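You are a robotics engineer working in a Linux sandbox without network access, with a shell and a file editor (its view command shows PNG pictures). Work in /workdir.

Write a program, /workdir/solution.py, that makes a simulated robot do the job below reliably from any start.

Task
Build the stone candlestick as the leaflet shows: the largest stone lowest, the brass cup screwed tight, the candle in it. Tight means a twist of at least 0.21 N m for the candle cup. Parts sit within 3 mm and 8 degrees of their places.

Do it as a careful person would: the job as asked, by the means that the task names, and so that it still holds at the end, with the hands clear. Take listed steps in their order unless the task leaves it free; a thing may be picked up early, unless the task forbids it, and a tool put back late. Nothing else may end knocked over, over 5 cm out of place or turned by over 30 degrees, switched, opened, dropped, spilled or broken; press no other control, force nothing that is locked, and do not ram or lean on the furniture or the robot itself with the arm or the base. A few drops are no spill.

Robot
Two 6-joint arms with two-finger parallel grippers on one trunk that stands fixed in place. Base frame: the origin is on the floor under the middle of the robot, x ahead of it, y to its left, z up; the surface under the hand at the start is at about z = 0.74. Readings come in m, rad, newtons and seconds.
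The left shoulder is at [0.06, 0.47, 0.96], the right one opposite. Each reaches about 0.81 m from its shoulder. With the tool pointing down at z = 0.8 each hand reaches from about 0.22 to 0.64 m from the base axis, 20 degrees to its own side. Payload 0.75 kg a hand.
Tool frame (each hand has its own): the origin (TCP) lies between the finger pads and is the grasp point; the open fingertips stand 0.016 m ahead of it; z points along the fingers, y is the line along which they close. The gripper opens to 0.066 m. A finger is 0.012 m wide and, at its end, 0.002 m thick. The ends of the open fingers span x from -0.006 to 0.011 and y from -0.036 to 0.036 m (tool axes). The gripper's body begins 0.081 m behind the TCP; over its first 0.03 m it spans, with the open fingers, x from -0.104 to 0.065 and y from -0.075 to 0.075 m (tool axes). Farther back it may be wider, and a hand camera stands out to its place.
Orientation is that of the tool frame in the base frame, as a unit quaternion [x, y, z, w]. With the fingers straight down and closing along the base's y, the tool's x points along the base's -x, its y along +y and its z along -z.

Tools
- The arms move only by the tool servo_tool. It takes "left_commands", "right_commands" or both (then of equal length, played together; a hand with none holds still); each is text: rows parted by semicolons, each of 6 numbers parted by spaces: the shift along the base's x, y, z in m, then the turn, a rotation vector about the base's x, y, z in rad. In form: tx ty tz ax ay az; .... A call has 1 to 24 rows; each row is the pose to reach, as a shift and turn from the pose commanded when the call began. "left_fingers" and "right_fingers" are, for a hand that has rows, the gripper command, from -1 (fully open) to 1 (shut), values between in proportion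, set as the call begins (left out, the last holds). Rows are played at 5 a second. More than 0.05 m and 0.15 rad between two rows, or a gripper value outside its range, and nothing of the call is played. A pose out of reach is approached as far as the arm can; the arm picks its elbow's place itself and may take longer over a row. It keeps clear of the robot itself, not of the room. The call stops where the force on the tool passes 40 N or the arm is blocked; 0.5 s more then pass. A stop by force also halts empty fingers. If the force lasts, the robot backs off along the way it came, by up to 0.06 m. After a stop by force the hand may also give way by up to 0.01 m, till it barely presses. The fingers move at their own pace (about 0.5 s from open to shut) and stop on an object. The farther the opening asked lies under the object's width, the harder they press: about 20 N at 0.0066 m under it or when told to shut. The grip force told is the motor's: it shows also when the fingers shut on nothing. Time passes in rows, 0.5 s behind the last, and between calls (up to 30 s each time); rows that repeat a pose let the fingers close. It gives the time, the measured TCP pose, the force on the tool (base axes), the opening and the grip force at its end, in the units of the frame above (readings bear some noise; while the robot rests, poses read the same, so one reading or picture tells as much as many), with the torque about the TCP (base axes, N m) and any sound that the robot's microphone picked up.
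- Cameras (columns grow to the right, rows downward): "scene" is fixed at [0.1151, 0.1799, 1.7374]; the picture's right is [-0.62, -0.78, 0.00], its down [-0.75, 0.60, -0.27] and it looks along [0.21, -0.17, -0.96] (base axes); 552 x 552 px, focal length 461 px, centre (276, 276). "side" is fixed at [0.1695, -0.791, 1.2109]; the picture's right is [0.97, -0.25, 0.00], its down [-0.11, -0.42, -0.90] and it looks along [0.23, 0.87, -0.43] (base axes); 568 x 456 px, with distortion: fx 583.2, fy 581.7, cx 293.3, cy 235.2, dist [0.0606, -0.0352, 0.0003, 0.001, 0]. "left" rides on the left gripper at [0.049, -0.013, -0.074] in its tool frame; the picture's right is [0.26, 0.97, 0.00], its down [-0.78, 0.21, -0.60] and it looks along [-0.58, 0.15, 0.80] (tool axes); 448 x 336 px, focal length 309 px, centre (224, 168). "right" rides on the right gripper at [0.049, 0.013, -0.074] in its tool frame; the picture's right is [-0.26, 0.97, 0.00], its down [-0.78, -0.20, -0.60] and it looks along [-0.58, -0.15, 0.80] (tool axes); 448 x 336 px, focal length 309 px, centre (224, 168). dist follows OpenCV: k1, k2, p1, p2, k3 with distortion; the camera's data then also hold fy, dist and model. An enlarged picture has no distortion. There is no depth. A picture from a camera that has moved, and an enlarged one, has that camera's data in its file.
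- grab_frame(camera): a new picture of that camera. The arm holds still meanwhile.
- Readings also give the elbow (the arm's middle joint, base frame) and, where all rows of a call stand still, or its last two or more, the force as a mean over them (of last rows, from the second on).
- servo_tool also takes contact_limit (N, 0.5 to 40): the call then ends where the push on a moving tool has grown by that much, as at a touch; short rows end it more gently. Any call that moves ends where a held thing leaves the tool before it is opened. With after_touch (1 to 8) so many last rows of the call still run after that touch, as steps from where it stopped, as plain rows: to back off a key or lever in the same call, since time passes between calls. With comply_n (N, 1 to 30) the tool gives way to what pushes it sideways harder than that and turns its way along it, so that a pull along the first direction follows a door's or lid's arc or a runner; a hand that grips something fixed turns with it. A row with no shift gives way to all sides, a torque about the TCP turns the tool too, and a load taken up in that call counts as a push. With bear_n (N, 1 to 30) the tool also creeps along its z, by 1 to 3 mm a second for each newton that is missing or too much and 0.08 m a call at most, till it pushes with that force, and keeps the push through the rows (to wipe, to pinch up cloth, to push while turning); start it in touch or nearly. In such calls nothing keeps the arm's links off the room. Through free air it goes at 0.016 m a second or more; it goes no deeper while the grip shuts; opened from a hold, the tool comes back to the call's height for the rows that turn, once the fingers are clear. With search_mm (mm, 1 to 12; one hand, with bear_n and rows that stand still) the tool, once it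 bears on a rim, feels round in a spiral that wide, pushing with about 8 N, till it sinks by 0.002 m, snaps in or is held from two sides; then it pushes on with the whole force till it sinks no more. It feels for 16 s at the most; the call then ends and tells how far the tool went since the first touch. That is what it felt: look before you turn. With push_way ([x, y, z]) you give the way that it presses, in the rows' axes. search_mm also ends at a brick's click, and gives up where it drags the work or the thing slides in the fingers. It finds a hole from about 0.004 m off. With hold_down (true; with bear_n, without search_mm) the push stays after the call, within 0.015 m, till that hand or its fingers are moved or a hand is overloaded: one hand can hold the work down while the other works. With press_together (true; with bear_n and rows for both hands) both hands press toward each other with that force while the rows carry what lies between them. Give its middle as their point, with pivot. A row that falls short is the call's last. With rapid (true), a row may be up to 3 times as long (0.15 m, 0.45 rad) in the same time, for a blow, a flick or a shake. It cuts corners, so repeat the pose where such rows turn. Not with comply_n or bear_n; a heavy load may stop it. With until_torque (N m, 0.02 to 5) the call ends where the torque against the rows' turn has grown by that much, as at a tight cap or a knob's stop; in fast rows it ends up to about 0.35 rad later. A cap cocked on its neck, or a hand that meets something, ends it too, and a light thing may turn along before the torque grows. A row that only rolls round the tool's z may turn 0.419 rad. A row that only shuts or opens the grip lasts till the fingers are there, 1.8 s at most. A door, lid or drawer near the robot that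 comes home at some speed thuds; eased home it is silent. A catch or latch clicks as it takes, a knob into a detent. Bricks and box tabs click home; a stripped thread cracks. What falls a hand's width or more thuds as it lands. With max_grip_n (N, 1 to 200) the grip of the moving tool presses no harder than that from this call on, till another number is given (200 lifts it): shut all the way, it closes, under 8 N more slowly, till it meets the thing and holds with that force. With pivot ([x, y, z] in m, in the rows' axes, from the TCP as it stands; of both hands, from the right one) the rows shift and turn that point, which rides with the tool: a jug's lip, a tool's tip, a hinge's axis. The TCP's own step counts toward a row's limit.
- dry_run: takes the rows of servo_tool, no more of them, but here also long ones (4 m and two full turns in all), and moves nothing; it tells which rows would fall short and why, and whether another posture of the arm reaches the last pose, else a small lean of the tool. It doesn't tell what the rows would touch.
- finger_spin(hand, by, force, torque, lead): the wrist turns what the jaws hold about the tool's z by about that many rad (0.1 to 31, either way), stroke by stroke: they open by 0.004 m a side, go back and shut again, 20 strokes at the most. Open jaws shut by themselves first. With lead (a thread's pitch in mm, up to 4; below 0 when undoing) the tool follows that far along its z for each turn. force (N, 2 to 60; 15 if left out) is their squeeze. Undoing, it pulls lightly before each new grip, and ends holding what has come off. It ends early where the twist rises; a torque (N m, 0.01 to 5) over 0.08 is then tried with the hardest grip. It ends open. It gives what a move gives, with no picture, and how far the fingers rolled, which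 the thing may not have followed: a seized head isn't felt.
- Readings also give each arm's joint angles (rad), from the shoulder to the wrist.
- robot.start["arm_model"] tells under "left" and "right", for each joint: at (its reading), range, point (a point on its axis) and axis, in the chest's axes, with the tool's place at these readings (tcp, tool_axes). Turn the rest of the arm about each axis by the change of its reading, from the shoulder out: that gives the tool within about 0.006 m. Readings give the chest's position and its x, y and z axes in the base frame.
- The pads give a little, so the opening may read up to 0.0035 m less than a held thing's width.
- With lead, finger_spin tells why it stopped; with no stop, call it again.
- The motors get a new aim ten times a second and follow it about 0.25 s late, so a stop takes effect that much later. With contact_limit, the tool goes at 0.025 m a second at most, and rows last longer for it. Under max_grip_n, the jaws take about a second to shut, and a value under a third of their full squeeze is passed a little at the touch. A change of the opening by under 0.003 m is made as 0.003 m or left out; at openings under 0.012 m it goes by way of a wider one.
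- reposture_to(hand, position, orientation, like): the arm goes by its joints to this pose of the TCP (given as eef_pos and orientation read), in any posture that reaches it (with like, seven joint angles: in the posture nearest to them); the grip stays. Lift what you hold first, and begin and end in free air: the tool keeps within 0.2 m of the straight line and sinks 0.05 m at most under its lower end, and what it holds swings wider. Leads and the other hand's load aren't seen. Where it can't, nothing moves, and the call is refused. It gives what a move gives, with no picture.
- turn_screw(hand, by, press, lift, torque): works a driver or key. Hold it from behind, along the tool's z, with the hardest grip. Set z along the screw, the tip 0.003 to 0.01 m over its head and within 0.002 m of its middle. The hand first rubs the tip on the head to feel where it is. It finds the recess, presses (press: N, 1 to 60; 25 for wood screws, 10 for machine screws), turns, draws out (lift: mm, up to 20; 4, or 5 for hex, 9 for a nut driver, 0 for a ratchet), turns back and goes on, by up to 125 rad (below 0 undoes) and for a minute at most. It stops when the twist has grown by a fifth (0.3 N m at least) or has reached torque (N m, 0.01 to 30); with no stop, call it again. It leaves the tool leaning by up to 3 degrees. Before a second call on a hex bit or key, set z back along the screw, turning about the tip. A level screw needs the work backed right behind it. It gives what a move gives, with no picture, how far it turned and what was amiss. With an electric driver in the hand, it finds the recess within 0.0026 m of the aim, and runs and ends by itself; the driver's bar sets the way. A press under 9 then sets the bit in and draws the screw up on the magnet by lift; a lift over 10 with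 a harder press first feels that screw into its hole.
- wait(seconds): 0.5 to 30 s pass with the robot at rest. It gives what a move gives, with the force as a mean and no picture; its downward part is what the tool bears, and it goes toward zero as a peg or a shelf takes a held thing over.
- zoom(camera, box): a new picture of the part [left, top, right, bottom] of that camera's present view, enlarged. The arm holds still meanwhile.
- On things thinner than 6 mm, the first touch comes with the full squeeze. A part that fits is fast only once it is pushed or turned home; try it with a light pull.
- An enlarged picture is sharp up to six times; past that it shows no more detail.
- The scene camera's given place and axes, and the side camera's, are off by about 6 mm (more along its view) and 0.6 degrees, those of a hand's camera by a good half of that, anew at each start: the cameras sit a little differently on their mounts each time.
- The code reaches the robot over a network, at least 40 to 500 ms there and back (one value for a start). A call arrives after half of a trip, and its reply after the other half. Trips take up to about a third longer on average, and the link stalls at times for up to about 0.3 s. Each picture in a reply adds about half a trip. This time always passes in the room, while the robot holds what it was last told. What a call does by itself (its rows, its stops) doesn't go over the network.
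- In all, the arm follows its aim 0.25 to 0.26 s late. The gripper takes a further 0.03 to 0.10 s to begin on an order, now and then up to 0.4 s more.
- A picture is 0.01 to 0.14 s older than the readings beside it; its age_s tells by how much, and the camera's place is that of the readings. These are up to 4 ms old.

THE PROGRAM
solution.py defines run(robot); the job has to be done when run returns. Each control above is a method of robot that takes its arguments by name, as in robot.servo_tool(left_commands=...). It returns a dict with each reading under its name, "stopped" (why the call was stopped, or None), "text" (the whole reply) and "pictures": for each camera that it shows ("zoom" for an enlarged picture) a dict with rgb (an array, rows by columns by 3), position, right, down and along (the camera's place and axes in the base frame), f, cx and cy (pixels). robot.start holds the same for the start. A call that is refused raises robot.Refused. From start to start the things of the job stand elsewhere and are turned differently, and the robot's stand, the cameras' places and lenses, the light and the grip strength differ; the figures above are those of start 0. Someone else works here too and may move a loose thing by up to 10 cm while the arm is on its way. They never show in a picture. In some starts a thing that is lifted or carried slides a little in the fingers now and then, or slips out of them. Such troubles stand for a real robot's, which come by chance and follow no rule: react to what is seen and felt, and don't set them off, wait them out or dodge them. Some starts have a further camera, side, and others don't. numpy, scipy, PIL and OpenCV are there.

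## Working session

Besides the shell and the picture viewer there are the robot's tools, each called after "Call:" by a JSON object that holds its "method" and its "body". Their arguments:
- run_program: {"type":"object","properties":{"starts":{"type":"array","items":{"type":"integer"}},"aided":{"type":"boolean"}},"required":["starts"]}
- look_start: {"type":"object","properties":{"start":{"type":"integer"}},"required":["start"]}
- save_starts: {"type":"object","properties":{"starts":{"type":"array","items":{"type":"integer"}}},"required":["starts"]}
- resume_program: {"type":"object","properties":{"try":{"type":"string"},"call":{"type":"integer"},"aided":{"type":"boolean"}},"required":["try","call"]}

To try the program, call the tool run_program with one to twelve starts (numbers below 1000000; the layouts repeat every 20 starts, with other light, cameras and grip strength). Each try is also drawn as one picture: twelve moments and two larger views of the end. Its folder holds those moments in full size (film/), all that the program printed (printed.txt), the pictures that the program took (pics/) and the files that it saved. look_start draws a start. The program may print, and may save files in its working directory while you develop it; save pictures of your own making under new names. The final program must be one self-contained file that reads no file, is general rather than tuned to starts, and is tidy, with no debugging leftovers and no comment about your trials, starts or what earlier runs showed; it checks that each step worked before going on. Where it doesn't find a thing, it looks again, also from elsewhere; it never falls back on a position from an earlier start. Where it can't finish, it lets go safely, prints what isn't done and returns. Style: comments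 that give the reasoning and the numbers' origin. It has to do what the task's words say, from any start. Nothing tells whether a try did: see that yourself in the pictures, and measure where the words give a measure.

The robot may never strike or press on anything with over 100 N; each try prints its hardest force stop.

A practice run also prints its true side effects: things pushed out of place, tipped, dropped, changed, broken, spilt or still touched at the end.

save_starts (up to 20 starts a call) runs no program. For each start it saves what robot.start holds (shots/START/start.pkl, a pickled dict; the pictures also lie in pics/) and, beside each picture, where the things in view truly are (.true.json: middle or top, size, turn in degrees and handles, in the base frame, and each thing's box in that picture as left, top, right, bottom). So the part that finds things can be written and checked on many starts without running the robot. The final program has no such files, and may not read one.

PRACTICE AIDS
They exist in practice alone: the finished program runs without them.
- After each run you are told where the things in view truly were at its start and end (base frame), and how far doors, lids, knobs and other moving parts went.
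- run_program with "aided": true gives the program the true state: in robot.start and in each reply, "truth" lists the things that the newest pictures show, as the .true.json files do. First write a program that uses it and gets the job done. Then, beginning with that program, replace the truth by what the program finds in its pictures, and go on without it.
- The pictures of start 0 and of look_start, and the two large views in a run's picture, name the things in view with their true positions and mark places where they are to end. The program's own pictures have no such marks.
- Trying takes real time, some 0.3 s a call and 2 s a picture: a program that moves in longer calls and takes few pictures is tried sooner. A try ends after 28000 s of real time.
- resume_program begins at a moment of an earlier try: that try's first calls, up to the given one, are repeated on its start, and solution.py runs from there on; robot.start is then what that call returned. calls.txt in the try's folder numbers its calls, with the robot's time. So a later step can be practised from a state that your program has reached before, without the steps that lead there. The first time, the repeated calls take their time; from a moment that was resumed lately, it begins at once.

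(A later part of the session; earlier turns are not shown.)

```bash
cd /workdir && cat src/c_vision.py
```

```text
# ------------------------------------------------------------------------------------------------- pictures

def camera_pose(picture):
    axes = np.array([picture["right"], picture["down"], picture["along"]], float).T
    return frame(picture["position"], Rotation.from_matrix(axes).as_matrix())


def sample(image, pixels):
    """The image's values at these places; a pixel's middle lies at +0.5."""
    flat = (pixels.reshape(len(pixels), -1, 2) - 0.5).astype(np.float32)
    values = cv2.remap(image, flat[..., 0], flat[..., 1], cv2.INTER_LINEAR, borderMode=cv2.BORDER_REPLICATE)
    return values.reshape(pixels.shape[:-1] + image.shape[2:])


class View:
    """A picture with its camera's pose, and a mask of the pixels that nothing is known to hide."""

    def __init__(self, picture, pose):
        self.rgb = np.asarray(picture["rgb"])[..., :3]
        self.image = cv2.GaussianBlur(self.rgb.astype(np.float32), (0, 0), 0.8)
        self.pose, self.focal, self.centre = pose, picture["f"], np.array([picture["cx"], picture["cy"]])
        self.open = np.ones(self.rgb.shape[:2], np.float32)
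        self.open[:3] = self.open[-3:] = self.open[:, :3] = self.open[:, -3:] = 0

    @property
    def eye(self):
        return self.pose[:3, 3]

    def pixels(self, points):
        local = carry(inverse(self.pose), points)
        return self.centre + self.focal * local[..., :2] / np.maximum(local[..., 2:], 0.005)

    def hide(self, points, margin=3):
        """Masks the convex hull of these points."""
        hull = cv2.convexHull(np.clip(self.pixels(points), -9000, 9000).astype(np.int32))
        cv2.fillConvexPoly(self.open, hull, 0)
        cv2.polylines(self.open, [hull], True, 0, 2 * margin)

    def sites(self, points, normals):
        """Where edge points fall, which way their edges face there, and the pixels to a metre that way."""
        pixels = self.pixels(points)
        facing = (self.pixels(points + 1e-5 * normals) - pixels) / 1e-5
        return pixels, unit(facing), norm(facing)

    def edges(self, pixels, facing, kinds, reach):
        """The likeliest edge within reach (pixels) of each site: how far out it lies and its contrast."""
        offsets = np.arange(-reach - 1.5, reach + 1.6, 0.5)
        line = pixels[:, None] + facing[:, None] * offsets[:, None]
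        sideways = facing[:, None, ::-1] * [1, -1]
        profile = sum(sample(self.image, line + k * sideways) for k in (-1.5, 0, 1.5)) / 3
        slope, offsets = profile[:, 2:] - profile[:, :-2], offsets[1:-1]
        strength = np.where(kinds[:, None] == RIM, norm(slope) / 3 ** 0.5, slope.mean(-1) * kinds[:, None])
        # Contrast is taken against the local brightness, so that dark and bright pictures count alike.
        contrast = strength / (profile[:, 1:-1].mean(-1) + 30) * sample(self.open, line[:, 1:-1])
        peak = (strength[:, 1:-1] >= strength[:, :-2]) & (strength[:, 1:-1] >= strength[:, 2:])
        rank = np.sqrt(np.maximum(contrast[:, 1:-1], 0)) * peak * np.exp(-0.5 * (offsets[1:-1] / reach) ** 2)
        rows, best = np.arange(len(pixels)), rank.argmax(1) + 1
        before, at, after = strength[rows, best - 1], strength[rows, best], strength[rows, best + 1]
        fine = np.clip(0.25 * (before - after) / np.minimum(before - 2 * at + after, -1e-6), -0.25, 0.25)
        return offsets[best] + fine, contrast[rows, best] * (rank.max(1) > 0)


class Fit:
    """A shape laid on the edges in one or more views.

    doubt gives the standard deviations of the guess along and about the three axes, and capture how far off its
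    outline may lie.  With play, each view may see the shape shifted by about so much, and swollen by half of it.
    pose is the result, spread its covariance, and match the share of the outline in sight that lies on an edge
    (matches has it for each view).
    """

    def __init__(self, shape, guess, views, doubt, capture=0.004, play=1e-6):
        self.pose, slack = guess, np.zeros((len(views), 4))
        prior = np.diag(1 / np.square(np.r_[doubt, np.tile([play, play, play, play / 2], len(views))]))
        # The search narrows to 2 px, or to 0.4 mm in a close view, where the shapes are the coarser of the two.
        pixel = np.array([norm(view.eye - guess[:3, 3]) / view.focal for view in views])
        last = np.maximum(2 * pixel, 0.0004)
        rounds = 4 + int(2 * np.log2(max(capture / last.min(), 1)))
        for reaches in [*np.geomspace(np.maximum(capture, last), last, rounds), last]:
            shared, own, misses, contrast = zip(*(self.measure(shape, *each) for each in zip(views, reaches, slack)))
            owner = np.repeat(np.arange(len(views)), [len(each) for each in misses])
            slopes, misses, contrast = np.c_[np.vstack(shared), block_diag(*own)], np.hstack(misses), np.hstack(contrast)
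            # Edges under a contrast of 1 % are grain; from 4 % on they are as good as they get.
            weights = np.clip((contrast - 0.01) / 0.03, 0, 1) / (last[owner] / 5) ** 2
            back, step = np.r_[step_between(self.pose, guess), -slack.ravel()], np.zeros(len(prior))
            for share in (2, 3, 4, 4):
                robust = weights / (1 + ((misses - slopes @ step) * share / reaches[owner]) ** 2)
                information = slopes.T @ (slopes * robust[:, None]) + prior
                step = np.linalg.solve(information, slopes.T @ (robust * misses) + prior @ back)
            self.pose, slack = nudged(self.pose, step[:6]), slack + step[6:].reshape(-1, 4)
        self.spread, self.seen = np.linalg.inv(information)[:6, :6], len(misses)
        close = np.exp(-0.5 * ((misses - slopes @ step) / (0.4 * last[owner])) ** 2)
        close *= np.clip((contrast - 0.005) / 0.01, 0, 1)
        self.match = close.sum() / max(self.seen, 30)
        self.matches = [close[owner == index].sum() / max((owner == index).sum(), 20) for index in range(len(views))]

    def measure(self, shape, view, reach, slack):
        """For the outline's points in sight: how they move with the pose and with the slack, how far out the
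        nearest edge lies, and its contrast."""
        points, normals, kinds = shape.outline(carry(inverse(self.pose), view.eye))
        arms, normals = points @ self.pose[:3, :3].T, normals @ self.pose[:3, :3].T
        pixels, facing, scales = view.sites(arms + self.pose[:3, 3] + slack[:3] + slack[3] * normals, normals)
        offsets, contrast = view.edges(pixels, facing, kinds, round(min(reach * np.median(scales), 60)))
        seen = sample(view.open, pixels) > 0.99
        return (np.c_[normals, np.cross(arms, normals)][seen], np.c_[normals, np.ones(len(normals))][seen],
                (offsets / scales)[seen], contrast[seen])


# ------------------------------------------------------------------------------------------------- finding things
# Colours are compared as tones: the logarithms of brightness, red over green and green over blue, each taken
# against the table's wood in the same picture.  That takes out the light and the camera's cast.
BOARD_TONE, BOARD_HEIGHT = np.array([-0.10, -0.37, -0.31]), 0.008
CELL, UNSEEN = 0.002, 9
GRID = np.stack(np.meshgrid(np.arange(0.18, 0.76, CELL), np.arange(-0.66, 0.66, CELL), indexing="ij"), -1)


def tones(rgb):
    red, green, blue = np.moveaxis(np.log(rgb + 8.0), -1, 0)
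    return np.stack([(red + green + blue) / 3, red - green, green - blue], -1)


def cell_of(points):
    index = np.round((np.asarray(points)[..., :2] - GRID[0, 0]) / CELL).astype(int)
    return tuple(np.moveaxis(np.clip(index, 0, np.array(GRID.shape[:2]) - 1), -1, 0))


def disc_mean(values, radius):
    size = 2 * round(radius / CELL) + 1
    disc = cv2.getStructuringElement(cv2.MORPH_ELLIPSE, (size, size)).astype(np.float32)
    return cv2.filter2D(values.astype(np.float32), -1, disc / disc.sum())


def grown(mask, radius):
    return disc_mean(mask, radius) > 1e-3


def cells_within(points):
    """The cells of GRID inside the convex hull of these points, seen from above."""
    mask = np.zeros(GRID.shape[:2], np.uint8)
    corners = np.round((np.asarray(points)[:, 1::-1] - GRID[0, 0, ::-1]) / CELL).astype(np.int32)
    return cv2.fillConvexPoly(mask, cv2.convexHull(corners), 1) > 0


def likeness(tone, wanted, spread):
    return np.exp(-0.5 * np.square((tone - wanted) / spread).sum(-1))


def wood_tone(view):
    """The table's tone in a view.  Between its front edge and the leaflet nearly all is wood or blue board."""
    places = GRID[cell_of([0.27, 0])[0]:cell_of([0.58, 0])[0]:2, ::2]
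    pixels = view.pixels(np.dstack([places, np.full(places.shape[:2], TABLE)]))
    ground = tones(sample(view.image, pixels))[sample(view.open, pixels) > 0.99]
    if len(ground) < 50:
        ground = tones(view.image[::8, ::8]).reshape(-1, 3)
    ground = ground[ground[:, 0] > np.percentile(ground[:, 0], 80) - 0.4]
    return np.median(ground - np.outer(ground[:, 1] + ground[:, 2] < -0.1, BOARD_TONE), axis=0)


class Look:
    """Views taken at one time, which can be laid flat on GRID at any height."""

    def __init__(self, views):
        self.views, self.woods, self.layers = views, [wood_tone(view) for view in views], {}

    def flat(self, height):
        """Each cell's tone, and the number of the view that gave it or -1."""
        if height not in self.layers:
            points, nearest = np.dstack([GRID, np.full(GRID.shape[:2], height)]), np.full(GRID.shape[:2], np.inf)
            tone, source = np.full(points.shape, UNSEEN, np.float32), np.full(GRID.shape[:2], -1)
            for index, view in enumerate(self.views):
                pixels = view.pixels(points)
                off_middle = norm(pixels - np.array(view.rgb.shape[1::-1]) / 2)
                better = (sample(view.open, pixels) > 0.99) & (off_middle < nearest)
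                tone[better] = tones(sample(view.image, pixels)[better]) - self.woods[index]
                source[better], nearest[better] = index, off_middle[better]
            self.layers[height] = tone, source
        return self.layers[height]


class Part:
    """One thing of the kit.  rest is the height of its origin above the table as it is laid out, hold the height
    above its origin where the fingers meet it, and rise how far above its foot the next part's foot comes to sit."""

    def __init__(self, name, shape, tone, spread, rest, hold=0.0, rise=None):
        self.name, self.shape, self.tone, self.spread, self.rest = name, shape, tone, spread, rest
        self.skin, self.half = shape.skin(), shape.half
        self.hold, self.rise = hold, rise or 2 * shape.half[2]
        self.pose, self.built = None, False

    def stances(self, fallen):
        """The ways it may be turned, as it is laid out or after a fall."""
        if isinstance(self.shape, Plinth):
            return [] if fallen else [turn(z=a) for a in np.arange(4) * np.pi / 8]
        if isinstance(self.shape, Stone):
            return [turn(z=a) @ turn(x=np.pi * fallen) for a in np.arange(8) * np.pi / 4]
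        if not fallen:
            return [np.eye(3)]
        lying = [turn(z=a) @ turn(y=np.pi / 2) for a in np.arange(16) * np.pi / 8]
        return [turn(x=np.pi)] + (lying if self.half[2] > 0.01 else [])

    def doubt(self, across, height):
        """Standard deviations for a Fit.  Only a stone is apt to lie askew, on a board's edge."""
        tilt = {Plinth: 0.003, Stone: 0.08, Turned: 0.03}[type(self.shape)]
        return [across, across, height, tilt, tilt, 0.3]

    def candidates(self, tone, allowed):
        """The cells where the map looks most like this part: its colour inside, another one around it."""
        like = likeness(tone, self.tone, self.spread)
        inner, outer = 0.85 * self.half[1], 1.1 * self.half[0] + 0.004
        body = disc_mean(like, inner)
        like = np.maximum(like, 0.5 * (tone[..., 0] == UNSEEN))
        near, far = disc_mean(like, outer) * outer ** 2, disc_mean(like, outer + 0.01) * (outer + 0.01) ** 2
        around = (far - near) / ((outer + 0.01) ** 2 - outer ** 2)
        score = np.maximum(body - around, 0)
        if isinstance(self.shape, Stone):       # the dark hole gives away even the stone of the table's colour
            shade = np.minimum(tone[..., 0], 0.5)
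            score += body * np.clip(disc_mean(shade, 0.01) - disc_mean(shade, 0.002), 0, 1)
        score = score * allowed
        for _ in range(5):
            cell = np.unravel_index(score.argmax(), score.shape)
            if score[cell] < 0.08:
                return
            yield cell
            score[norm(GRID - GRID[cell]) < 1.3 * self.half[1]] = 0

    def rate(self, fit, view, wood):
        """Gives a Fit its merit: the outline's match, lessened where little of the outline is in sight, where
        the inside lacks this part's colour, and where that colour goes on outside."""
        points = carry(fit.pose, self.shape.outline(carry(inverse(fit.pose), view.eye))[0])
        hull = cv2.convexHull(np.clip(view.pixels(points), -9000, 9000).astype(np.int32))
        inside, band = np.zeros((2,) + view.open.shape, np.uint8)
        cv2.fillConvexPoly(inside, hull, 1)
        cv2.polylines(band, [hull], True, 1, min(int(0.016 * view.focal / norm(view.eye - fit.pose[:3, 3])) + 1, 99))
        within, beyond = (likeness(tones(view.image[(mask > 0) & (view.open > 0)]) - wood, self.tone, self.spread)
                          for mask in (inside, band > inside))
        within, beyond = within.sum() / max(len(within), 1), beyond.sum() / max(len(beyond), 1)
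        beyond = max(beyond - likeness(np.zeros(3), self.tone, self.spread), 0)
        fit.merit = fit.match * min(2 * fit.seen / len(points), 1) * min(within / 0.35, 1) * (1 - beyond)
        return fit

    def search(self, look, allowed, fallen=False, loose=False):
        """The best Fit of this part in the allowed cells, or None if nothing there passes for it.  fallen also
        tries it lying or upside down; loose is for a camera whose pose is not yet gauged."""
        doubt = [0.02] * 3 + [0.06, 0.06, 0.3] if loose else self.doubt(0.01, 0.004)
        level = TABLE + (0.02 if fallen or self.rest < 0.04 else self.rest)
        tone, source = look.flat(level)
        best = None
        for cell in self.candidates(tone, allowed & (source >= 0)):
            view, wood = look.views[source[cell]], look.woods[source[cell]]
            sight = np.r_[GRID[cell], level] - view.eye
            for axes in self.stances(False) + (self.stances(True) if fallen else []):
                height = TABLE + (np.abs(axes[2]) @ self.half + 0.004 if fallen and self.rest else self.rest)
                spot = view.eye + sight * (max(height, TABLE + 0.02) - view.eye[2]) / sight[2]
                fit = Fit(self.shape, frame([*spot[:2], height], axes), [view], doubt, 0.006 + 0.08 * self.half[0])
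                if best is None or fit.match > best.merit:
                    best = max(filter(None, (best, self.rate(fit, view, wood))), key=lambda each: each.merit)
            if best.merit > 0.7:
                break
        return best if best and best.merit > 0.5 else None
```

```bash
cd /workdir && cut -c1-220 src/c_vision2_kit.py && cat src/d0_scene.py
```

```text
def kit():
    """The plinth, and the parts in the leaflet's order.  Shapes and tones were measured from pictures of them."""
    def stone(name, tone, spread, half, mouth, factors):
        return Part(name, Stone(half, factors, mouth), tone, spread, half[2] + BOARD_HEIGHT / 2)

    brass = (-0.6, 0.15, 0.75), (0.9, 0.35, 0.3)
    return Part("plinth", Plinth(), (-0.65, -0.10, -0.19), (0.17, 0.06, 0.06), 0.0), [
        stone("grey stone", (-0.27, -0.1, -0.19), (0.15, 0.05, 0.06), (0.043, 0.0275, 0.012),
              (0.00463, 0.00769, -0.015, -0.005),
              (26, 0, 2, 2, 43, -169, -43, -21, -41, -29, 4, -47, 9, 5, 1, -3, -7, 12, -6, -43, 48, -158, 46, 19, -67,
               -45, -8, 94, 4, -11, 7, 54, -45, -34, 14, -4)),
        stone("white stone", (0.14, -0.06, -0.11), (0.12, 0.05, 0.05), (0.0375, 0.026, 0.011),
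              (0.00441, 0.00802, -0.01, -0),
              (21, 0, -32, 22, 22, -50, -3, 12, -26, -10, 49, -20, 11, -5, 10, -49, -9, 5, -3, -70, 21, -61, -32, -13,
               -69, -16, -50, 55, 11, 2, 6, 65, -17, -8, 42, -53)),
        stone("red stone", (-0.68, 0.47, 0), (0.25, 0.15, 0.08), (0.033, 0.023, 0.0105),
              (0.00459, 0.00701, 0.019, -0.032),
              (90, -1, 87, -53, 70, -181, 0, 28, -127, -50, -37, -62, 50, 9, -21, 92, -46, -12, 6, 15, 35, -172, -184,
               18, -228, -23, -38, 31, -1, -7, -9, 7, -106, -59, -5, 62)),
        stone("tan stone", (-0.11, 0.01, 0.03), (0.15, 0.05, 0.06), (0.028, 0.021, 0.0095),
              (0.00469, 0.00545, -0.04, -0.011),
              (92, -10, 55, -26, -38, -244, -55, 1, -31, -56, 6, 56, -5, -23, 38, -77, -13, 21, -12, -4, 101, -324,
               68, 9, -201, -38, -19, -2, 2, 14, 19, -11, -165, -62, 22, -22)),
        stone("black stone", (-1, -0.08, -0.17), (0.25, 0.08, 0.08), (0.023, 0.0185, 0.009),
              (0.00481, 0.00579, -0.011, 0.012),
              (148, -15, -61, 15, 28, -261, -44, -6, -140, -36, 55, -11, -19, 2, 7, 10, -34, 0, 17, -69, 39, -262,
               160, -28, -287, -41, -2, -8, 28, 1, -29, 34, -160, -39, 13, 6)),
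        Part("collar", Turned([(4.35, -5), (13.9, -5), (13.9, 5), (4.35, 5)]),
             (-0.7, 0.22, 0.07), (0.25, 0.1, 0.08), 0.021),
        Part("drip dish", Turned([(4.35, -4.5), (25.3, -4.5), (27, 4.5), (25.3, 4.5), (24.2, -2.4), (4.35, -2.4)]),
             *brass, 0.0205, rise=0.0021),
        Part("cup", Turned([(0, -17), (8.8, -17), (8.8, -4.2), (14.1, -4.2), (14.2, 17), (10.75, 17), (10.75, -3),
                            (0, -3)]), *brass, 0.025, hold=0.006, rise=0.014),
        Part("candle", Turned([(0, -50), (10.45, -50), (10.45, 29), (3.1, 40.2), (0.7, 43), (0.7, 50), (0, 50)],
                              creases=False), (-0.9, 0.95, -0.24), (0.35, 0.25, 0.12), 0.058)]


# ------------------------------------------------------------------------------------------------- the table
# The front edge of the plate that the arms stand on.
BASE_PLATE = np.array([(0.18, y, z) for y in np.arange(-0.65, 0.65, 0.02) for z in (0.79, 0.82, 0.85)])


class Scene:
    """Where everything is, in the scene camera's frame; the arms are gauged to agree with it."""

    def __init__(self, robot):
        self.robot, self.whole = robot, robot.start["pictures"]["scene"]
        self.plinth, self.parts = kit()
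        self.boards = self.ground = np.zeros(GRID.shape[:2], bool)
        self.clutter, self.random = [BASE_PLATE], np.random.default_rng(0)

    def tiles(self):
        """Three enlarged pictures that cover the work area, at about 1 mm to a pixel."""
        whole, size = View(self.whole, camera_pose(self.whole)), np.array(np.shape(self.whole["rgb"])[1::-1])
        views = []
        for right, left in ((-0.55, -0.1), (-0.22, 0.22), (0.1, 0.58)):
            corners = np.clip(whole.pixels(box((0.21, right, 0.76), (0.66, left, 0.76))), 0, size)
            half = size / 2 * np.clip((np.ptp(corners, axis=0) / size).max(), 0.2, 1)
            middle = np.clip((corners.min(0) + corners.max(0)) / 2, half, size - half)
            picture = self.robot.zoom(camera="scene", box=[*map(float, middle - half), *map(float, middle + half)])
            views.append(View(picture["pictures"]["zoom"], camera_pose(picture["pictures"]["zoom"])))
        return views

    def shadow(self, part, eye, height):
        """The cells that a part covers when a picture from this eye is laid flat at this height."""
        points = carry(part.pose, part.skin)
        flat = eye + (points - eye) * ((height - eye[2]) / (points[:, 2:] - eye[2]))
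        if part is self.plinth:
            low = part.skin[:, 2] < PLINTH_TOP + 0.001
            return cells_within(np.vstack([flat[low], points[low]])) | cells_within(flat[~low])
        return cells_within(flat)

    def grounded(self, part, pose, eye):
        """From a metre away a part's distance and tilt are less sure than the table's height."""
        if lean(pose) < 0.5:
            height, axes = TABLE + part.rest, turn(z=heading(pose))
        else:
            height, axes = TABLE + 0.004 - (part.skin @ pose[2, :3]).min(), pose[:3, :3]
        return frame(eye + (pose[:3, 3] - eye) * (height - eye[2]) / (pose[2, 3] - eye[2]), axes)

    def survey(self, only=None, held=None):
        """Finds the loose parts again, the boards, and whatever else stands on the table; or only one part."""
        look = Look(self.tiles())
        eye, taken = look.views[0].eye, np.zeros(GRID.shape[:2], bool)
        allowed = (GRID[..., 0] < 0.68) & (np.abs(GRID[..., 1]) < 0.6)
        for part in [only] if only else [self.plinth] + self.parts:
            if not part.built and part is not held:
                fit = part.search(look, allowed & ~taken)
                part.pose = self.grounded(part, fit.pose, eye) if fit else None
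            if part.pose is not None:
                taken |= self.shadow(part, eye, TABLE + 0.02)
        if not only:
            self.chart(look, eye)
            for part in self.parts:
                if isinstance(part.shape, Stone) and part.pose is not None and not part.built:
                    part.pose[2, 3] = self.floor(part.pose[:3, 3]) + part.half[2]

    def chart(self, look, eye):
        """Maps the boards, the bare ground that a part can be put on, and the clutter to keep away from."""
        tone, source = look.flat(TABLE + 0.004)
        parts = np.zeros(GRID.shape[:2], bool)
        for part in [self.plinth] + self.parts:
            if part.pose is not None:
                parts |= grown(self.shadow(part, eye, TABLE + 0.004), 0.006)
        blue = likeness(tone, BOARD_TONE - [0.08, 0, 0], (0.25, 0.07, 0.07)) > 0.2
        self.boards = np.zeros_like(blue)
        for patch in patches(disc_mean(blue, 0.004) > 0.6, 0.008):
            corners = cv2.boxPoints(cv2.minAreaRect(GRID[patch].astype(np.float32)))
            self.boards |= grown(cells_within(corners), CELL)
        wood = disc_mean(likeness(tone, (-0.05, 0, 0), (0.16, 0.035, 0.045)) > 0.1, 0.006) > 0.5
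        # Specks are shadows.
        self.ground = ~np.any(patches(disc_mean(wood | self.boards | parts, 0.006) < 0.5, 0.001), axis=0)
        # Before the table's front edge there is only the floor; what else is no ground stands on the table.
        other = ~self.ground & (source >= 0) & (GRID[..., 0] > 0.3)
        self.clutter = [BASE_PLATE]
        for patch in patches(disc_mean(other, 0.008) > 0.5, 0.001):
            patch = cells_within(GRID[patch])
            rim = GRID[::4, ::4][(patch & grown(~patch, 0.008))[::4, ::4]]
            # In the middle it is the leaflet, 0.27 m high and leaning back; at the sides lie low cloths.
            top, back = (0.27, 0.3) if np.abs(GRID[patch][:, 1]).min() < 0.25 else (0.07, 0.0)
            self.clutter += [np.c_[rim + [back * z, 0], np.full(len(rim), TABLE + z)] for z in np.arange(0, top, 0.02)]

    def footprint(self, part, pose=None):
        return cells_within(carry(part.pose if pose is None else pose, part.skin))

    def floor(self, points):
        return TABLE + BOARD_HEIGHT * self.boards[cell_of(points)]

    def obstacles(self, *without):
        return np.vstack(self.clutter + [carry(part.pose, part.skin) for part in [self.plinth] + self.parts
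                                         if part.pose is not None and part not in without])


def patches(mask, area):
    """The connected pieces of a mask that have at least this area."""
    count, labels, stats, _ = cv2.connectedComponentsWithStats(mask.astype(np.uint8))
    return [labels == index for index in range(1, count) if stats[index, cv2.CC_STAT_AREA] * CELL ** 2 > area]
```

```bash
cd /workdir && cat src/d_arm.py src/e_gauge.py
```

```text
# ------------------------------------------------------------------------------------------------- the arms

class Chain:
    """An arm's geometry.  Its six angles are: the heading of the arm's plane, the upper arm's lean from the
    vertical, the elbow's bend, and the wrist's roll, pitch and second roll."""

    def __init__(self, model, chest):
        points = np.array(model["point"])
        self.shoulder = points[1] + chest
        self.upper, self.fore = norm(points[3] - points[1]), norm(points[5] - points[3])
        self.hand = norm(model["tcp"] - points[5])

    def pose(self, angles):
        plane = turn(z=angles[0])
        forearm = plane @ turn(y=angles[1] + angles[2])
        axes = forearm @ turn(z=angles[3]) @ turn(y=angles[4]) @ turn(z=angles[5])
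        elbow = self.shoulder + plane @ turn(y=angles[1])[:, 2] * self.upper
        return frame(elbow + forearm[:, 2] * self.fore + axes[:, 2] * self.hand, axes)

    def angles(self, pose):
        """The angles for a pose, elbow up and wrist bent down; out of reach the elbow comes out straight."""
        wrist = pose[:3, 3] - pose[:3, 2] * self.hand - self.shoulder
        cosine = (wrist @ wrist - self.upper ** 2 - self.fore ** 2) / (2 * self.upper * self.fore)
        bend = np.arccos(np.clip(cosine, -1, 1))
        bearing = np.arctan2(wrist[1], wrist[0])
        leaning = (np.arctan2(np.hypot(*wrist[:2]), wrist[2])
                   - np.arctan2(self.fore * np.sin(bend), self.upper + self.fore * np.cos(bend)))
        rest = (turn(z=bearing) @ turn(y=leaning + bend)).T @ pose[:3, :3]
        return np.array([bearing, leaning, bend, np.arctan2(rest[1, 2], rest[0, 2]),
                         np.arccos(np.clip(rest[2, 2], -1, 1)), np.arctan2(rest[2, 1], -rest[2, 0])])


class Errors:
    """What lies between an arm's readings and the truth: an offset in each joint, the camera's seat on the hand
    and the arm's seat on the trunk.  The usual sizes follow the task sheet (2 to 6 degrees in all, mostly in the
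    wrist; 3 mm and 0.35 degrees for a hand camera)."""
    usual = np.r_[np.radians([1.5, 0.7, 1.0, 3.0, 1.5, 2.0]), [0.003] * 3, [0.006] * 3, 0.02, 0.02, 0.005,
                  [0.003] * 2]

    def __init__(self, chain, mount, values=np.zeros(17)):
        self.chain, self.told_mount, self.values = chain, mount, values
        self.mount = nudged(mount, values[6:12])
        seat = frame(chain.shoulder)
        self.seat = nudged(seat, np.r_[values[12:], 0]) @ inverse(seat)

    def true(self, reading):
        angles = self.chain.angles(reading)
        return self.seat @ self.chain.pose(angles + self.values[:6]) @ inverse(self.chain.pose(angles)) @ reading

    def camera(self, reading):
        return self.true(reading) @ self.mount

    def reading(self, pose):
        """The reading at which the tool truly has this pose."""
        local = inverse(self.seat) @ pose
        angles = self.chain.angles(local)
        return self.chain.pose(angles - self.values[:6]) @ inverse(self.chain.pose(angles)) @ local

    def fitted(self, fingers, sightings, gauge):
        """The errors that explain how the camera sees its own fingers and a gauge whose pose is known, and how
        badly each sighting of the gauge still fits.  fingers is a Fit in the tool's frame; a sighting is the
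        tool's reading, the camera pose that was assumed, and the gauge's Fit in that picture."""
        def weights(fit):       # no fit is trusted beyond 0.2 mm and 0.06 degrees
            return np.linalg.cholesky(np.linalg.inv(fit.spread + np.diag([0.0002] * 3 + [0.001] * 3) ** 2)).T

        terms = [(None, inverse(self.mount) @ fingers.pose, np.eye(4), weights(fingers))]
        terms += [(reading, inverse(camera) @ fit.pose, gauge, weights(fit)) for reading, camera, fit in sightings]

        def misses(scaled):
            errors = Errors(self.chain, self.told_mount, scaled * self.usual)
            return [weight @ step_between((errors.mount if reading is None else errors.camera(reading)) @ seen, true)
                    for reading, seen, true, weight in terms]

        found = least_squares(lambda x: np.concatenate(misses(x) + [x]), self.values / self.usual).x
        return Errors(self.chain, self.told_mount, found * self.usual), norm(np.array(misses(found)))[1:]


WIDE_OPEN = 0.066
# The hand as boxes in the tool's frame (low corner, high corner), with y counted outward from the middle: the
# palm, the camera, the motor behind, and the wrist.  From the task sheet and from pictures of the hand.
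HAND = np.array([[(-0.025, 0, -0.17), (0.020, 0.075, -0.081)], [(0.020, 0, -0.125), (0.072, 0.036, -0.070)],
                 [(-0.105, 0, -0.18), (-0.055, 0.040, -0.105)], [(-0.055, 0, -0.24), (0.035, 0.045, -0.125)]])
# A finger in slices from its tip back, with y counted outward from its pad.
FINGER = np.array([[(-0.0015, 0, 0.011), (0.009, 0.004, 0.0156)], [(-0.006, 0, 0.004), (0.011, 0.007, 0.011)],
                   [(-0.009, 0.001, -0.006), (0.013, 0.012, 0.004)], [(-0.014, 0.002, -0.018), (0.016, 0.017, -0.006)],
                   [(-0.018, 0.003, -0.03), (0.018, 0.022, -0.018)], [(-0.022, 0.004, -0.081), (0.022, 0.042, -0.03)]])


class Arm:
    """One arm.  Poses are true ones in the scene's frame, unless they are called readings."""

    def __init__(self, robot, side, scene):
        self.robot, self.side, self.scene, self.outward = robot, side, scene, 1 if side == "left" else -1
        self.chain = Chain(robot.start["arm_model"][side], np.array(robot.start["chest position"]))
        self.note(robot.start)
        self.errors = Errors(self.chain, inverse(self.reading) @ camera_pose(robot.start["pictures"][side]))
        self.held = self.grip = None        # the part in the fingers, and its pose in the tool's frame
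        self.other = None

    def note(self, reply):
        axes = Rotation.from_quat(reply[self.side + "_orientation"]).as_matrix()
        self.reading, self.gap = frame(reply[self.side + "_eef_pos"], axes), reply[self.side + "_finger_gap"]
        return reply

    @property
    def pose(self):
        return self.errors.true(self.reading)

    def bearing(self, point):
        return np.arctan2(*(point - self.chain.shoulder)[1::-1])

    def hide_in(self, view, whole=True):
        """Masks this hand, or only its fingers, in a view."""
        palm = [box(low * [1, 0, 1] - high * [0, 1, 0], high) for low, high in HAND] if whole else []
        for block in [*Fingers(self.gap).wedges(2.1 if whole else 1.7), *palm]:
            view.hide(carry(self.pose, block), round(view.focal / (300 if whole else 80)) + 1)

    # ---- what the arm can do

    def strain(self, pose):
        """0 for an easy posture, rising to 1 where a joint is at its limit or the elbow all but straight."""
        _, leaning, bend, roll, pitch, spin = self.chain.angles(self.errors.reading(pose))
        return max(0, 1 - min((bend - 0.3) / 0.4, (2.8 - bend) / 0.3, (1.4 - leaning) / 0.1, (2.4 - abs(roll)) / 0.6,
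                              (pitch - 0.25) / 0.3, (2.17 - pitch) / 0.15, (2.98 - abs(spin)) / 0.4))

    def in_reach(self, pose):
        """The pose, drawn level toward the shoulder as far as it takes to leave the elbow a little bent."""
        wrist = self.errors.reading(pose) @ [0, 0, -self.chain.hand, 1]
        out = wrist[:3] - self.chain.shoulder
        most = np.sqrt(max((0.975 * (self.chain.upper + self.chain.fore)) ** 2 - out[2] ** 2, 0.01))
        return shifted(pose, np.r_[unit(out[:2]) * min(most - norm(out[:2]), 0), 0])

    def room(self, pose, gap, obstacles, load=None):
        """The least distance from the fingers, the rest of the hand, the forearm and a load (points in the
        tool's frame) to the obstacles and the ground."""
        boxes = np.vstack([HAND + [[-0.003] * 3, [0.003] * 3], FINGER + [0, gap / 2, 0]])
        local = carry(inverse(pose), obstacles)
        local = local[norm(local - [0, 0, -0.09]) < 0.2]
        folded = np.c_[local[:, 0], np.abs(local[:, 1]), local[:, 2]]
        gaps = [norm(np.maximum(np.maximum(boxes[:, :1] - folded, folded - boxes[:, 1:]), 0)).min(initial=1)]
        corners = boxes[:, box((0, 0, 0), (1, 1, 1)).astype(int), np.arange(3)].reshape(-1, 3)
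        corners = np.vstack([corners, corners * [1, -1, 1]])
        if load is not None:
            gaps.append(norm(np.maximum(np.maximum(load.min(0) - local, local - load.max(0)), 0)).min(initial=1))
            corners = np.vstack([corners, load])
        corners = carry(pose, corners)
        gaps.append((corners[:, 2] - self.scene.floor(corners)).min())
        wrist, tall = carry(pose, [0, 0, -self.chain.hand]), obstacles[obstacles[:, 2] > 0.84]
        for back in (0.05, 0.1, 0.15):          # the forearm, 0.04 m in radius, rises from the wrist to the elbow
            gaps.append(norm(tall - wrist - back * unit(self.chain.shoulder - wrist)).min(initial=1) - 0.04)
        return min(gaps)

    # ---- moving

    def servo(self, steps, gap=None, **options):
        options[self.side + "_commands"] = ";".join(" ".join(f"{value:.5f}" for value in row) for row in steps)
        if gap is not None:
            options[self.side + "_fingers"] = float(np.clip(1 - 2 * gap / WIDE_OPEN, -1, 1))
        return self.note(self.robot.servo_tool(**options))

    def fingers(self, gap, **options):
        return self.servo(np.zeros((4, 6)), gap, **options)

    def follow(self, readings):
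        """Plays a list of readings as rows.  They count from where the arm is, so its lag is carried along."""
        for first in range(0, len(readings), 22):
            origin = readings[first - 1] if first else self.reading
            reply = self.servo([step_between(origin, reading) for reading in readings[first:first + 22]])
            if reply["stopped"] and "force" in reply["stopped"]:
                raise Trouble(f"the {self.side} hand met something on its way")

    def straight(self, start, end, stride):
        step = step_between(start, end)
        count = int(max(norm(step[:3]) / stride, norm(step[3:]) / (4 * stride))) + 1
        return [self.errors.reading(nudged(start, step * share)) for share in eased(count)]

    def swing(self, start, end, stride):
        """Between two poses by the joints, so that the wrist never winds past its stop."""
        a, b = (self.chain.angles(self.errors.reading(pose)) for pose in (start, end))
        poses = [self.chain.pose(a + share * (b - a)) for share in np.linspace(0, 1, 13)]
        steps = np.array([step_between(*pair) for pair in zip(poses, poses[1:])])
        count = int(12 * max(norm(steps[:, :3]).max() / stride, norm(steps[:, 3:]).max() / (4 * stride))) + 1
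        return [self.chain.pose(a + share * (b - a)) for share in eased(count)]

    def steer(self, target, within=0.002, tries=4, stride=0.015):
        """Goes straight to a pose.  The soft joints leave the tool short of it, so the rest is asked for again."""
        for _ in range(tries):
            self.follow(self.straight(self.pose, target, stride))
            miss = step_between(self.pose, target)
            if norm(miss[:3]) < within and norm(miss[3:]) < 8 * within:
                return True
        return False

    def travel(self, target, within=0.004):
        """Up, across at the lowest height that clears everything by 25 mm, and down."""
        start, obstacles = self.pose, self.scene.obstacles(self.held)
        load = None if self.held is None else carry(self.grip, self.held.skin)
        stride = 0.03 if self.held is None else 0.02
        for height in np.arange(0.8, 1.13, 0.03):
            ends = [self.in_reach(shifted(pose, UP * max(height - pose[2, 3], 0))) for pose in (start, target)]
            way = [self.errors.true(reading) for reading in self.swing(*ends, 0.03)]
            if all(self.room(pose, self.gap, obstacles, load) > 0.025 for pose in ends[:1] + way):
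                break
        if ends[0][2, 3] > start[2, 3] + 0.002:
            self.steer(ends[0], 0.008, stride=stride)
        self.follow(self.swing(self.pose, ends[1], stride))
        if not self.steer(target, within, stride=stride) and norm(self.pose[:3, 3] - target[:3, 3]) > 0.02:
            raise Trouble(f"the {self.side} hand did not get where it was sent")

    def park(self):
        """Out to the side, where the arm hides nothing from the scene camera."""
        target = frame((0.25, 0.62 * self.outward, 1.03), turn(z=0.7 * self.outward) @ DOWN)
        if norm(self.pose[:3, 3] - target[:3, 3]) > 0.03:
            self.travel(target, 0.02)

    def glide(self, target, point=np.zeros(3), within=0.0004):
        """Comes down on a pose so that a point in the tool's frame ends within a fraction of a millimetre of its
        place.  The joints stick, and their lag is steady only while they slide one way.  So the last 6 mm are
        taken in steps of under 1 mm, each with a sideways correction."""
        for _ in range(24):
            miss = carry(target, point) - carry(self.pose, point)
            height, off = -miss[2], norm(miss[:2])
            trace('   glide', mm(-miss))  # dev
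            if height > 0.008:
                self.follow(self.straight(self.pose, shifted(target, UP * 0.006), 0.006))
            elif height < 0.001 and off < within:
                return True
            else:
                drop = np.clip(height if off < within and height < 0.003 else 0.0008 + 0.0012 * (off < within), 0, max(height, 0))
                self.servo([np.r_[miss[:2], -drop, 0, 0, 0]])
        return False

    # ---- seeing

    def look(self, points=None):
        """A picture from the hand's camera, enlarged round these points if any, with the fingers masked."""
        picture = self.robot.start["pictures"][self.side]
        size, area = np.array(np.shape(picture["rgb"])[1::-1]), None
        if points is not None:
            pixels = View(picture, self.errors.camera(self.reading)).pixels(points)
            half = size / 2 * np.clip(((np.ptp(pixels, axis=0) + 24) / size).max(), 0.25, 1)
            middle = np.clip((pixels.min(0) + pixels.max(0)) / 2, half, size - half)
            area = [*map(float, middle - half), *map(float, middle + half)] if half[0] < 0.45 * size[0] else None
        if area:
            picture = self.robot.zoom(camera=self.side, box=area)["pictures"]["zoom"]
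        else:
            picture = self.robot.grab_frame(camera=self.side)["pictures"][self.side]
        # The camera's place comes with more digits than the tool's, and from the picture's own moment.
        self.reading = camera_pose(picture) @ inverse(self.errors.told_mount)
        view = View(picture, self.errors.camera(self.reading))
        view.reading, view.tool = self.reading, self.pose
        self.hide_in(view, whole=False)
        return view


def eased(count):
    """Shares of a move for its rows: count at full speed, with a slower one at each end."""
    speeds = np.r_[0.45, np.ones(count - 1), 0.55] if count > 1 else np.ones(1)
    return np.cumsum(speeds) / speeds.sum()


# ------------------------------------------------------------------------------------------------- gauging an arm

def aimed(arm, point, distance, axes):
    """The tool's pose with these axes that has a point in the middle of the camera's picture."""
    return frame(point - axes @ carry(arm.errors.mount, UP * distance), axes)


def viewpoints(arm, aim, count, distances, swing, lowest, trait):
    """Tool poses from which the camera sees a point, as unlike in some trait as the arm's reach allows.  They are
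    drawn by chance, so a second try looks from elsewhere."""
    obstacles, random, poses = arm.scene.obstacles(), arm.scene.random, []
    for _ in range(80 * count):
        axes = turn(*random.uniform(-0.45, 0.45, 2)) @ turn(z=arm.bearing(aim) + random.uniform(-swing, swing)) @ DOWN
        pose = aimed(arm, aim, random.uniform(*distances), axes)
        if pose[2, 3] > lowest and arm.strain(pose) < 0.8:
            poses.append(pose)
    traits, chosen = np.array([trait(pose) for pose in poses]), []
    apart = 9 + norm(traits - traits.mean(0)) if poses else np.zeros(0)
    while len(chosen) < count and apart.max(initial=0) > 0:
        index = apart.argmax()
        if arm.room(poses[index], WIDE_OPEN, obstacles) > 0.03:
            chosen.append(poses[index])
            apart = np.minimum(apart, norm(traits - traits[index]))
        apart[index] = 0
    return sorted(chosen, key=lambda pose: arm.chain.angles(pose)[5])


def sight_plinth(plinth, view):
    """The plinth as one picture shows it, when the camera's own pose may be degrees off."""
    found = plinth.search(Look([view]), norm(GRID - plinth.pose[:2, 3]) < 0.08, loose=True)
    if found is None:
        return None
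    quarter = round(wrap(heading(plinth.pose) - heading(found.pose)) / (np.pi / 2))
    return Fit(plinth.shape, found.pose @ frame(axes=turn(z=quarter * np.pi / 2)), [view], [0.02] * 3 + [0.1] * 3, 0.002)


def gauge(arm):
    """Finds the arm's errors from pictures of the plinth, which has to stand still through all of them."""
    scene, plinth = arm.scene, arm.scene.plinth
    before, sightings, views = plinth.pose, [], []
    # The hand stays 6 cm over the rod's tip, in case the plinth is moved meanwhile.
    for pose in viewpoints(arm, plinth.pose[:3, 3] + UP * 0.05, 6, (0.24, 0.34), 1.5, TABLE + ROD_TOP + 0.06,
                           lambda pose: arm.chain.angles(pose) * [2, 2, 1, 1.5, 1.5, 0.7]):
        arm.travel(pose, 0.02)
        view = arm.look()
        views.append(View(dict(rgb=view.rgb, f=view.focal, cx=view.centre[0], cy=view.centre[1]), arm.errors.mount))
        fit = sight_plinth(plinth, view)
        if fit and fit.match > 0.6:
            sightings.append((view.reading, view.pose, fit))
    arm.park()
    scene.survey(plinth)
    if plinth.pose is None or norm(plinth.pose[:3, 3] - before[:3, 3]) > 0.003:
        raise Trouble("the plinth was moved while the arm was gauged")
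    fingers = Fit(Fingers(arm.gap), np.eye(4), views, [0.004] * 3 + [0.008] * 3, 0.008)
    while len(sightings) >= 4 and fingers.match > 0.6:
        errors, misses = arm.errors.fitted(fingers, sightings, before)
        if misses.max() < 5:        # in standard deviations; a good sighting has 1 to 3
            arm.errors = errors
            return misses
        sightings.pop(misses.argmax())
    raise Trouble(f"the {arm.side} camera's pictures of the plinth do not agree")
```

```bash
cd /workdir && cat src/f_hand.py dev/hook.py dev/build.py dev/x4.py
```

```text
# ------------------------------------------------------------------------------------------------- taking hold
PAD = np.array([0.003, 0.0, 0.009])     # where a part is met, in the tool's frame: 7 mm behind the fingertips
PLAY = 0.0004                           # what is left of an arm's errors once it is gauged


def waist(part):
    """Where the fingers meet a part, in its own frame; the headings along which they may close; its width there."""
    if not isinstance(part.shape, Stone):
        return UP * part.hold, np.arange(16) * np.pi / 8, 2 * part.half[0]
    # Only across a stone's least width do the two points of touch lie opposite one another.
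    sides = ring(180)[:90]
    widths = part.shape.reach(sides) + part.shape.reach(-sides)
    side = sides[widths.argmin()]
    middle = part.shape.touch(np.array([side, -side])).mean(0) * [1, 1, 0]
    return middle, np.arctan2(side[1], side[0]) + np.array([0, np.pi]), widths.min()


def opening(part):
    return min(waist(part)[2] + 0.016, WIDE_OPEN)


def holds(part):
    """The ways to hold a part: a cost, a name for the hand's slant, and the part's pose in the tool's frame.
    A pitch above 0 lowers the camera's side of the hand.  A stone that lies askew may need a roll as well."""
    middle, closings, _ = waist(part)
    askew = isinstance(part.shape, Stone) and lean(part.pose) > 0.08
    rolls = (0, -0.15, 0.15, -0.3, 0.3) if askew else (0,)
    for closing, pitch, roll in itertools.product(closings, (0, 0.15, 0.3, 0.45, 0.6, 0.8, -0.2, -0.4), rolls):
        axes = turn(z=closing - np.pi / 2) @ turn(y=-pitch) @ turn(x=roll) @ DOWN
        # The cup has to sit on the wrist's own axis, and the fingertips stay 2.5 mm above any part's foot.
        tool = frame(middle - axes @ (PAD * [part.name != "cup", 1, 1]), axes)
        low = carry(tool, Fingers.tip)[:, 2].min() + part.half[2]
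        yield 2 * pitch ** 2 + 5 * abs(roll), (pitch, roll), inverse(shifted(tool, UP * max(0.0025 - low, 0)))


def effort(arm, poses, gap, obstacles, least_room=0.001):
    """A cost for passing through some tool poses, from the joints' strain and the want of room; or infinity."""
    strain = max(arm.strain(pose) for pose in poses)
    room = min(arm.room(pose, gap, obstacles) for pose in poses) if strain < 1 else 0
    return 1.5 * strain ** 2 + least_room / room if room > least_room else np.inf


def close_look(arm, part):
    """A view that is enlarged round the part, with 15 mm to spare."""
    return arm.look(part.pose[:3, 3] + box([-1] * 3, [1] * 3) * (part.half.max() + 0.015))


def examine(arm, part):
    """Two close views from different sides give a part's place, its tilt, and which way round a stone lies."""
    views = []
    for pose in viewpoints(arm, part.pose[:3, 3], 2, (0.17, 0.21), 0.7, TABLE + 0.08,
                           lambda pose: pose[:3, :3] @ arm.errors.mount[:3, 2]):
        arm.travel(pose, 0.02)
        views.append(arm.look())
    if len(views) < 2:
        raise Trouble(f"the {part.name} lies where no hand can look at it")
    ways = [turn(z=way) @ turn(*tilt) for way in (0, np.pi) for tilt in ((0, 0), *(0.25 * ring(4)[:, :2]))]
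    fits = [Fit(part.shape, part.pose @ frame(axes=way), views, part.doubt(0.006, 0.004), 0.01, PLAY)
            for way in (ways if isinstance(part.shape, Stone) else ways[:1])]
    fit = max(fits, key=lambda each: each.match)
    trace('  examine', part.name, np.round(fit.matches, 2), st(part.pose, fit.pose))  # dev
    for view in views: keep('exam', view, part=part.name, fit=fit.pose)  # dev
    if min(fit.matches) < 0.45:
        raise Trouble(f"the {part.name} is not where it was")
    part.pose = fit.pose
    return views


def take(arm, part, grip, views):
    """Comes down on a part, looking again on the way, grips it and lifts it clear of its place."""
    arm.fingers(opening(part))
    for height in (0.035, 0):
        target = shifted(part.pose @ inverse(grip), UP * height)
        if height:
            arm.travel(target, 0.003)
        else:
            arm.glide(target, PAD, 0.001)
        views = views + [arm.look()]
        fit = Fit(part.shape, part.pose, views, part.doubt(0.003, 0.002), 0.004, PLAY)
        trace('  near', np.round(fit.matches, 2), st(part.pose, fit.pose))  # dev
        keep('near', views[-1], part=part.name, fit=fit.pose)  # dev
        if fit.matches[-1] < 0.35:
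            arm.steer(shifted(arm.pose, UP * 0.03), 0.01)
            raise Trouble(f"the {part.name} is not where it was")
        part.pose = fit.pose
    # The closing fingers push the part to their middle.
    grip = inverse(arm.pose) @ part.pose
    arm.held, arm.grip, part.pose = part, shifted(grip, [0, -carry(grip, waist(part)[0])[1], 0]), None
    trace('  waist in tool', mm(carry(grip, waist(part)[0])))  # dev
    arm.fingers(0.0)
    in_hand(arm)
    # Pegs and the candle's ring hold a part for the first 20 mm, so those are taken slowly and straight up.
    arm.steer(shifted(arm.pose, UP * 0.03), 0.004, stride=0.004)
    in_hand(arm)


def in_hand(arm):
    """Measures how the part sits in the fingers.  Held at two points it may slide, or pivot about their line."""
    part = arm.held
    middle, _, width = waist(part)
    if not width - 0.006 < arm.gap < width + 0.008:
        raise Trouble(f"the {part.name} is not in the fingers")
    view, pivot, best = arm.look(), frame(carry(arm.grip, middle)), None
    for angle, slide in itertools.product((0, -0.15, 0.15, -0.3, 0.3, -0.5, 0.5), (0, 0.006)):
        guess = view.tool @ pivot @ frame(axes=turn(y=angle)) @ inverse(pivot) @ arm.grip
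        fit = Fit(part.shape, shifted(guess, -UP * slide), [view], [0.0015] * 3 + [0.06] * 3, 0.003, PLAY / 2)
        best = fit if best is None or fit.match > best.match + 0.05 else best
        if best.match > 0.75:
            break
    trace('  in hand', round(best.match, 2), st(view.tool @ arm.grip, best.pose), 'gap', mm(arm.gap))  # dev
    keep('held', view, part=part.name, fit=best.pose)  # dev
    if best.match < 0.4:
        raise Trouble(f"the {part.name} does not sit in the fingers as it should")
    arm.grip = inverse(view.tool) @ best.pose
    return view


def release(arm):
    """Opens the fingers, and leaves the part where it is."""
    part = arm.held
    part.pose, arm.held = arm.pose @ arm.grip, None
    arm.fingers(opening(part))
# ---- dev hooks
import pickle, time, traceback
np.set_printoptions(precision=2, suppress=True, linewidth=200)
DEV = []; SPY = []
class Spy:
    def __init__(s, robot): s.r = robot; s.start = robot.start; s.Refused = robot.Refused; s.truth = {}; s.n = 0; s.t = 0; s.note(robot.start); SPY.append(s); s.log = open('trace.txt', 'w')
    def note(s, r):
        s.t = r.get('time_s', s.t)
        for t in r.get('truth') or []:
            n = t['name']
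            k = {86:'grey stone',75:'white stone',66:'red stone',56:'tan stone',46:'black stone'}.get(round(max(t['size'])*1000), n) if n == 'drilled stone' else {'slate plinth':'plinth','wooden collar':'collar','candle cup':'cup'}.get(n, n)
            s.truth[k] = t
    def __getattr__(s, k):
        def f(**a):
            r = getattr(s.r, k)(**a); s.note(r); s.n += 1
            if 'time_s' in r and 'left_eef_pos' in r or 'right_eef_pos' in r: s.last = r
            if r.get('stopped'): trace('  [stopped: %s]' % r['stopped'][:150])
            return r
        return f
def trace(*a):
    s = SPY[0]; line = ' '.join(' '.join(str(x).split()) if not isinstance(x, str) else x for x in a).replace('[ ', '[')
    s.log.write('%d %s\n' % (s.n, line)); s.log.flush()
    if 'TROUBLE' in line or 'MISSED' in line: print(s.n, line.strip())
def keep(tag, view, **k):
    ok, png = cv2.imencode('.png', view.rgb); n = k.get('part', 'plinth'); s = SPY[0]
    DEV.append(dict(tag=tag, n=s.n, png=png, pic=dict(f=view.focal, cx=view.centre[0], cy=view.centre[1]), pose=view.pose, open=np.packbits(view.open > 0), tool=getattr(view, 'tool', None), truth=s.truth.get(n), tplinth=s.truth.get('plinth'), plinth=JOB[0].plinth.pose if JOB else None, **k))
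    t = s.truth.get(n)
    if t and tag in ('side', 'placed'): trace('      truth', mm(np.array(t['centre']) - [*s.truth['plinth']['centre'][:2], 0]), 'tilt', t.get('tilt'))
def mm(v): return (np.asarray(v) * 1000).round(1)
def st(a, b): d = step_between(a, b); return '%s mm %s deg' % (' '.join(str(mm(d[:3])).split()), ' '.join(str(np.degrees(d[3:]).round(1)).split()))
JOB = []
def run(robot):
    robot = Spy(robot); t0 = time.time()
    try:
        job = Job(robot); JOB.append(job); main(job); print('done', robot.n, round(time.time() - t0))
    except Exception: e = traceback.format_exc(); trace(e); print(e.splitlines()[-1])
    pickle.dump(DEV, open('dev.pkl', 'wb'))
def main(job): job.build()
import glob,sys,os
src=''.join(open(f).read() for f in sorted(glob.glob('/workdir/src/*.py')))
open('/workdir/dev/sol.py','w').write(src+'\ndef trace(*a, **k): pass\nkeep=mm=st=trace\n')
if len(sys.argv)>1:
    if sys.argv[1]=='final': src=''.join(l for l in src.splitlines(True) if not l.rstrip().endswith('# dev'))
    extra='' if sys.argv[1]=='final' else ''.join('\n\n'+open(f'/workdir/dev/{a}.py').read() for a in sys.argv[1:])
    open('/workdir/solution.py','w').write(src+extra)
print(len(src.splitlines()),'lines')
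def main(job):
    rng = np.random.default_rng(1); R = {}; job.plinth.pose = None
    for arm in job.arms:
        arm.other.park()
        for k in range(10):
            p = np.r_[rng.uniform(.35, .39), rng.uniform(-.05, -.02), .97]; pitch = [.45, .3][k % 2] if arm.side == 'left' else [0, .45][k % 2]
            T = frame(p, turn(z=arm.bearing(p)) @ turn(y=-pitch) @ DOWN)
            for mode in 'ABCD':
                arm.travel(shifted(T, rng.normal(0, .01, 3) + UP * .04), 0.01); arm.steer(shifted(T, UP * .014 + rng.normal(0, .001, 3)), .002, 2, stride=.006); n0 = job.robot.n; ok = False
                for _ in range(16):
                    miss = T[:3, 3] - arm.pose[:3, 3]; h = -miss[2]; off = norm(miss[:2])
                    if h < .002 and off < .0005: ok = True; break
                    if h < -.001: break
                    drop = min(max(h - .007, 0.002 if off < .001 else 0.001), max(h, 0))
                    if mode == 'A': step = np.r_[miss[:2], -drop, 0, 0, 0]
                    elif mode == 'D': step = np.r_[.6 * miss[:2], -drop, 0, 0, 0]
                    else:
                        q = arm.chain.angles(arm.reading); P = arm.chain.pose(q); J = np.array([step_between(P, arm.chain.pose(q + 1e-4 * e)) / 1e-4 for e in np.eye(6)]).T
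                        if mode == 'B': dq = np.zeros(6); dq[3:5] = np.linalg.solve(J[:2, 3:5], miss[:2]); step = J @ dq + np.r_[0, 0, -drop, 0, 0, 0]
                        else: dq = np.zeros(6); dq[[0, 1, 4]] = np.linalg.solve(J[:3][:, [0, 1, 4]], np.r_[miss[:2], -drop]); step = J @ dq
                    arm.servo([step])
                n = job.robot.n - n0; h = arm.pose[2, 3] - T[2, 3]; e0 = norm((T - arm.pose)[:2, 3]); ang = np.degrees(norm(step_between(T, arm.pose)[3:]))
                es = []
                for j in range(2): arm.servo([[0, 0, -.001 * i, 0, 0, 0] for i in (1, 2, 3)]); es.append(norm((T - arm.pose)[:2, 3]))
                R.setdefault(mode, []).append((ok, n, h * 1000, e0 * 1000, es[0] * 1000, es[1] * 1000, ang))
    for m, r in R.items(): r = np.array(r, float); print(m, 'mean', r.mean(0), 'max', r.max(0), 'minh', r[:, 2].min().round(1))
```

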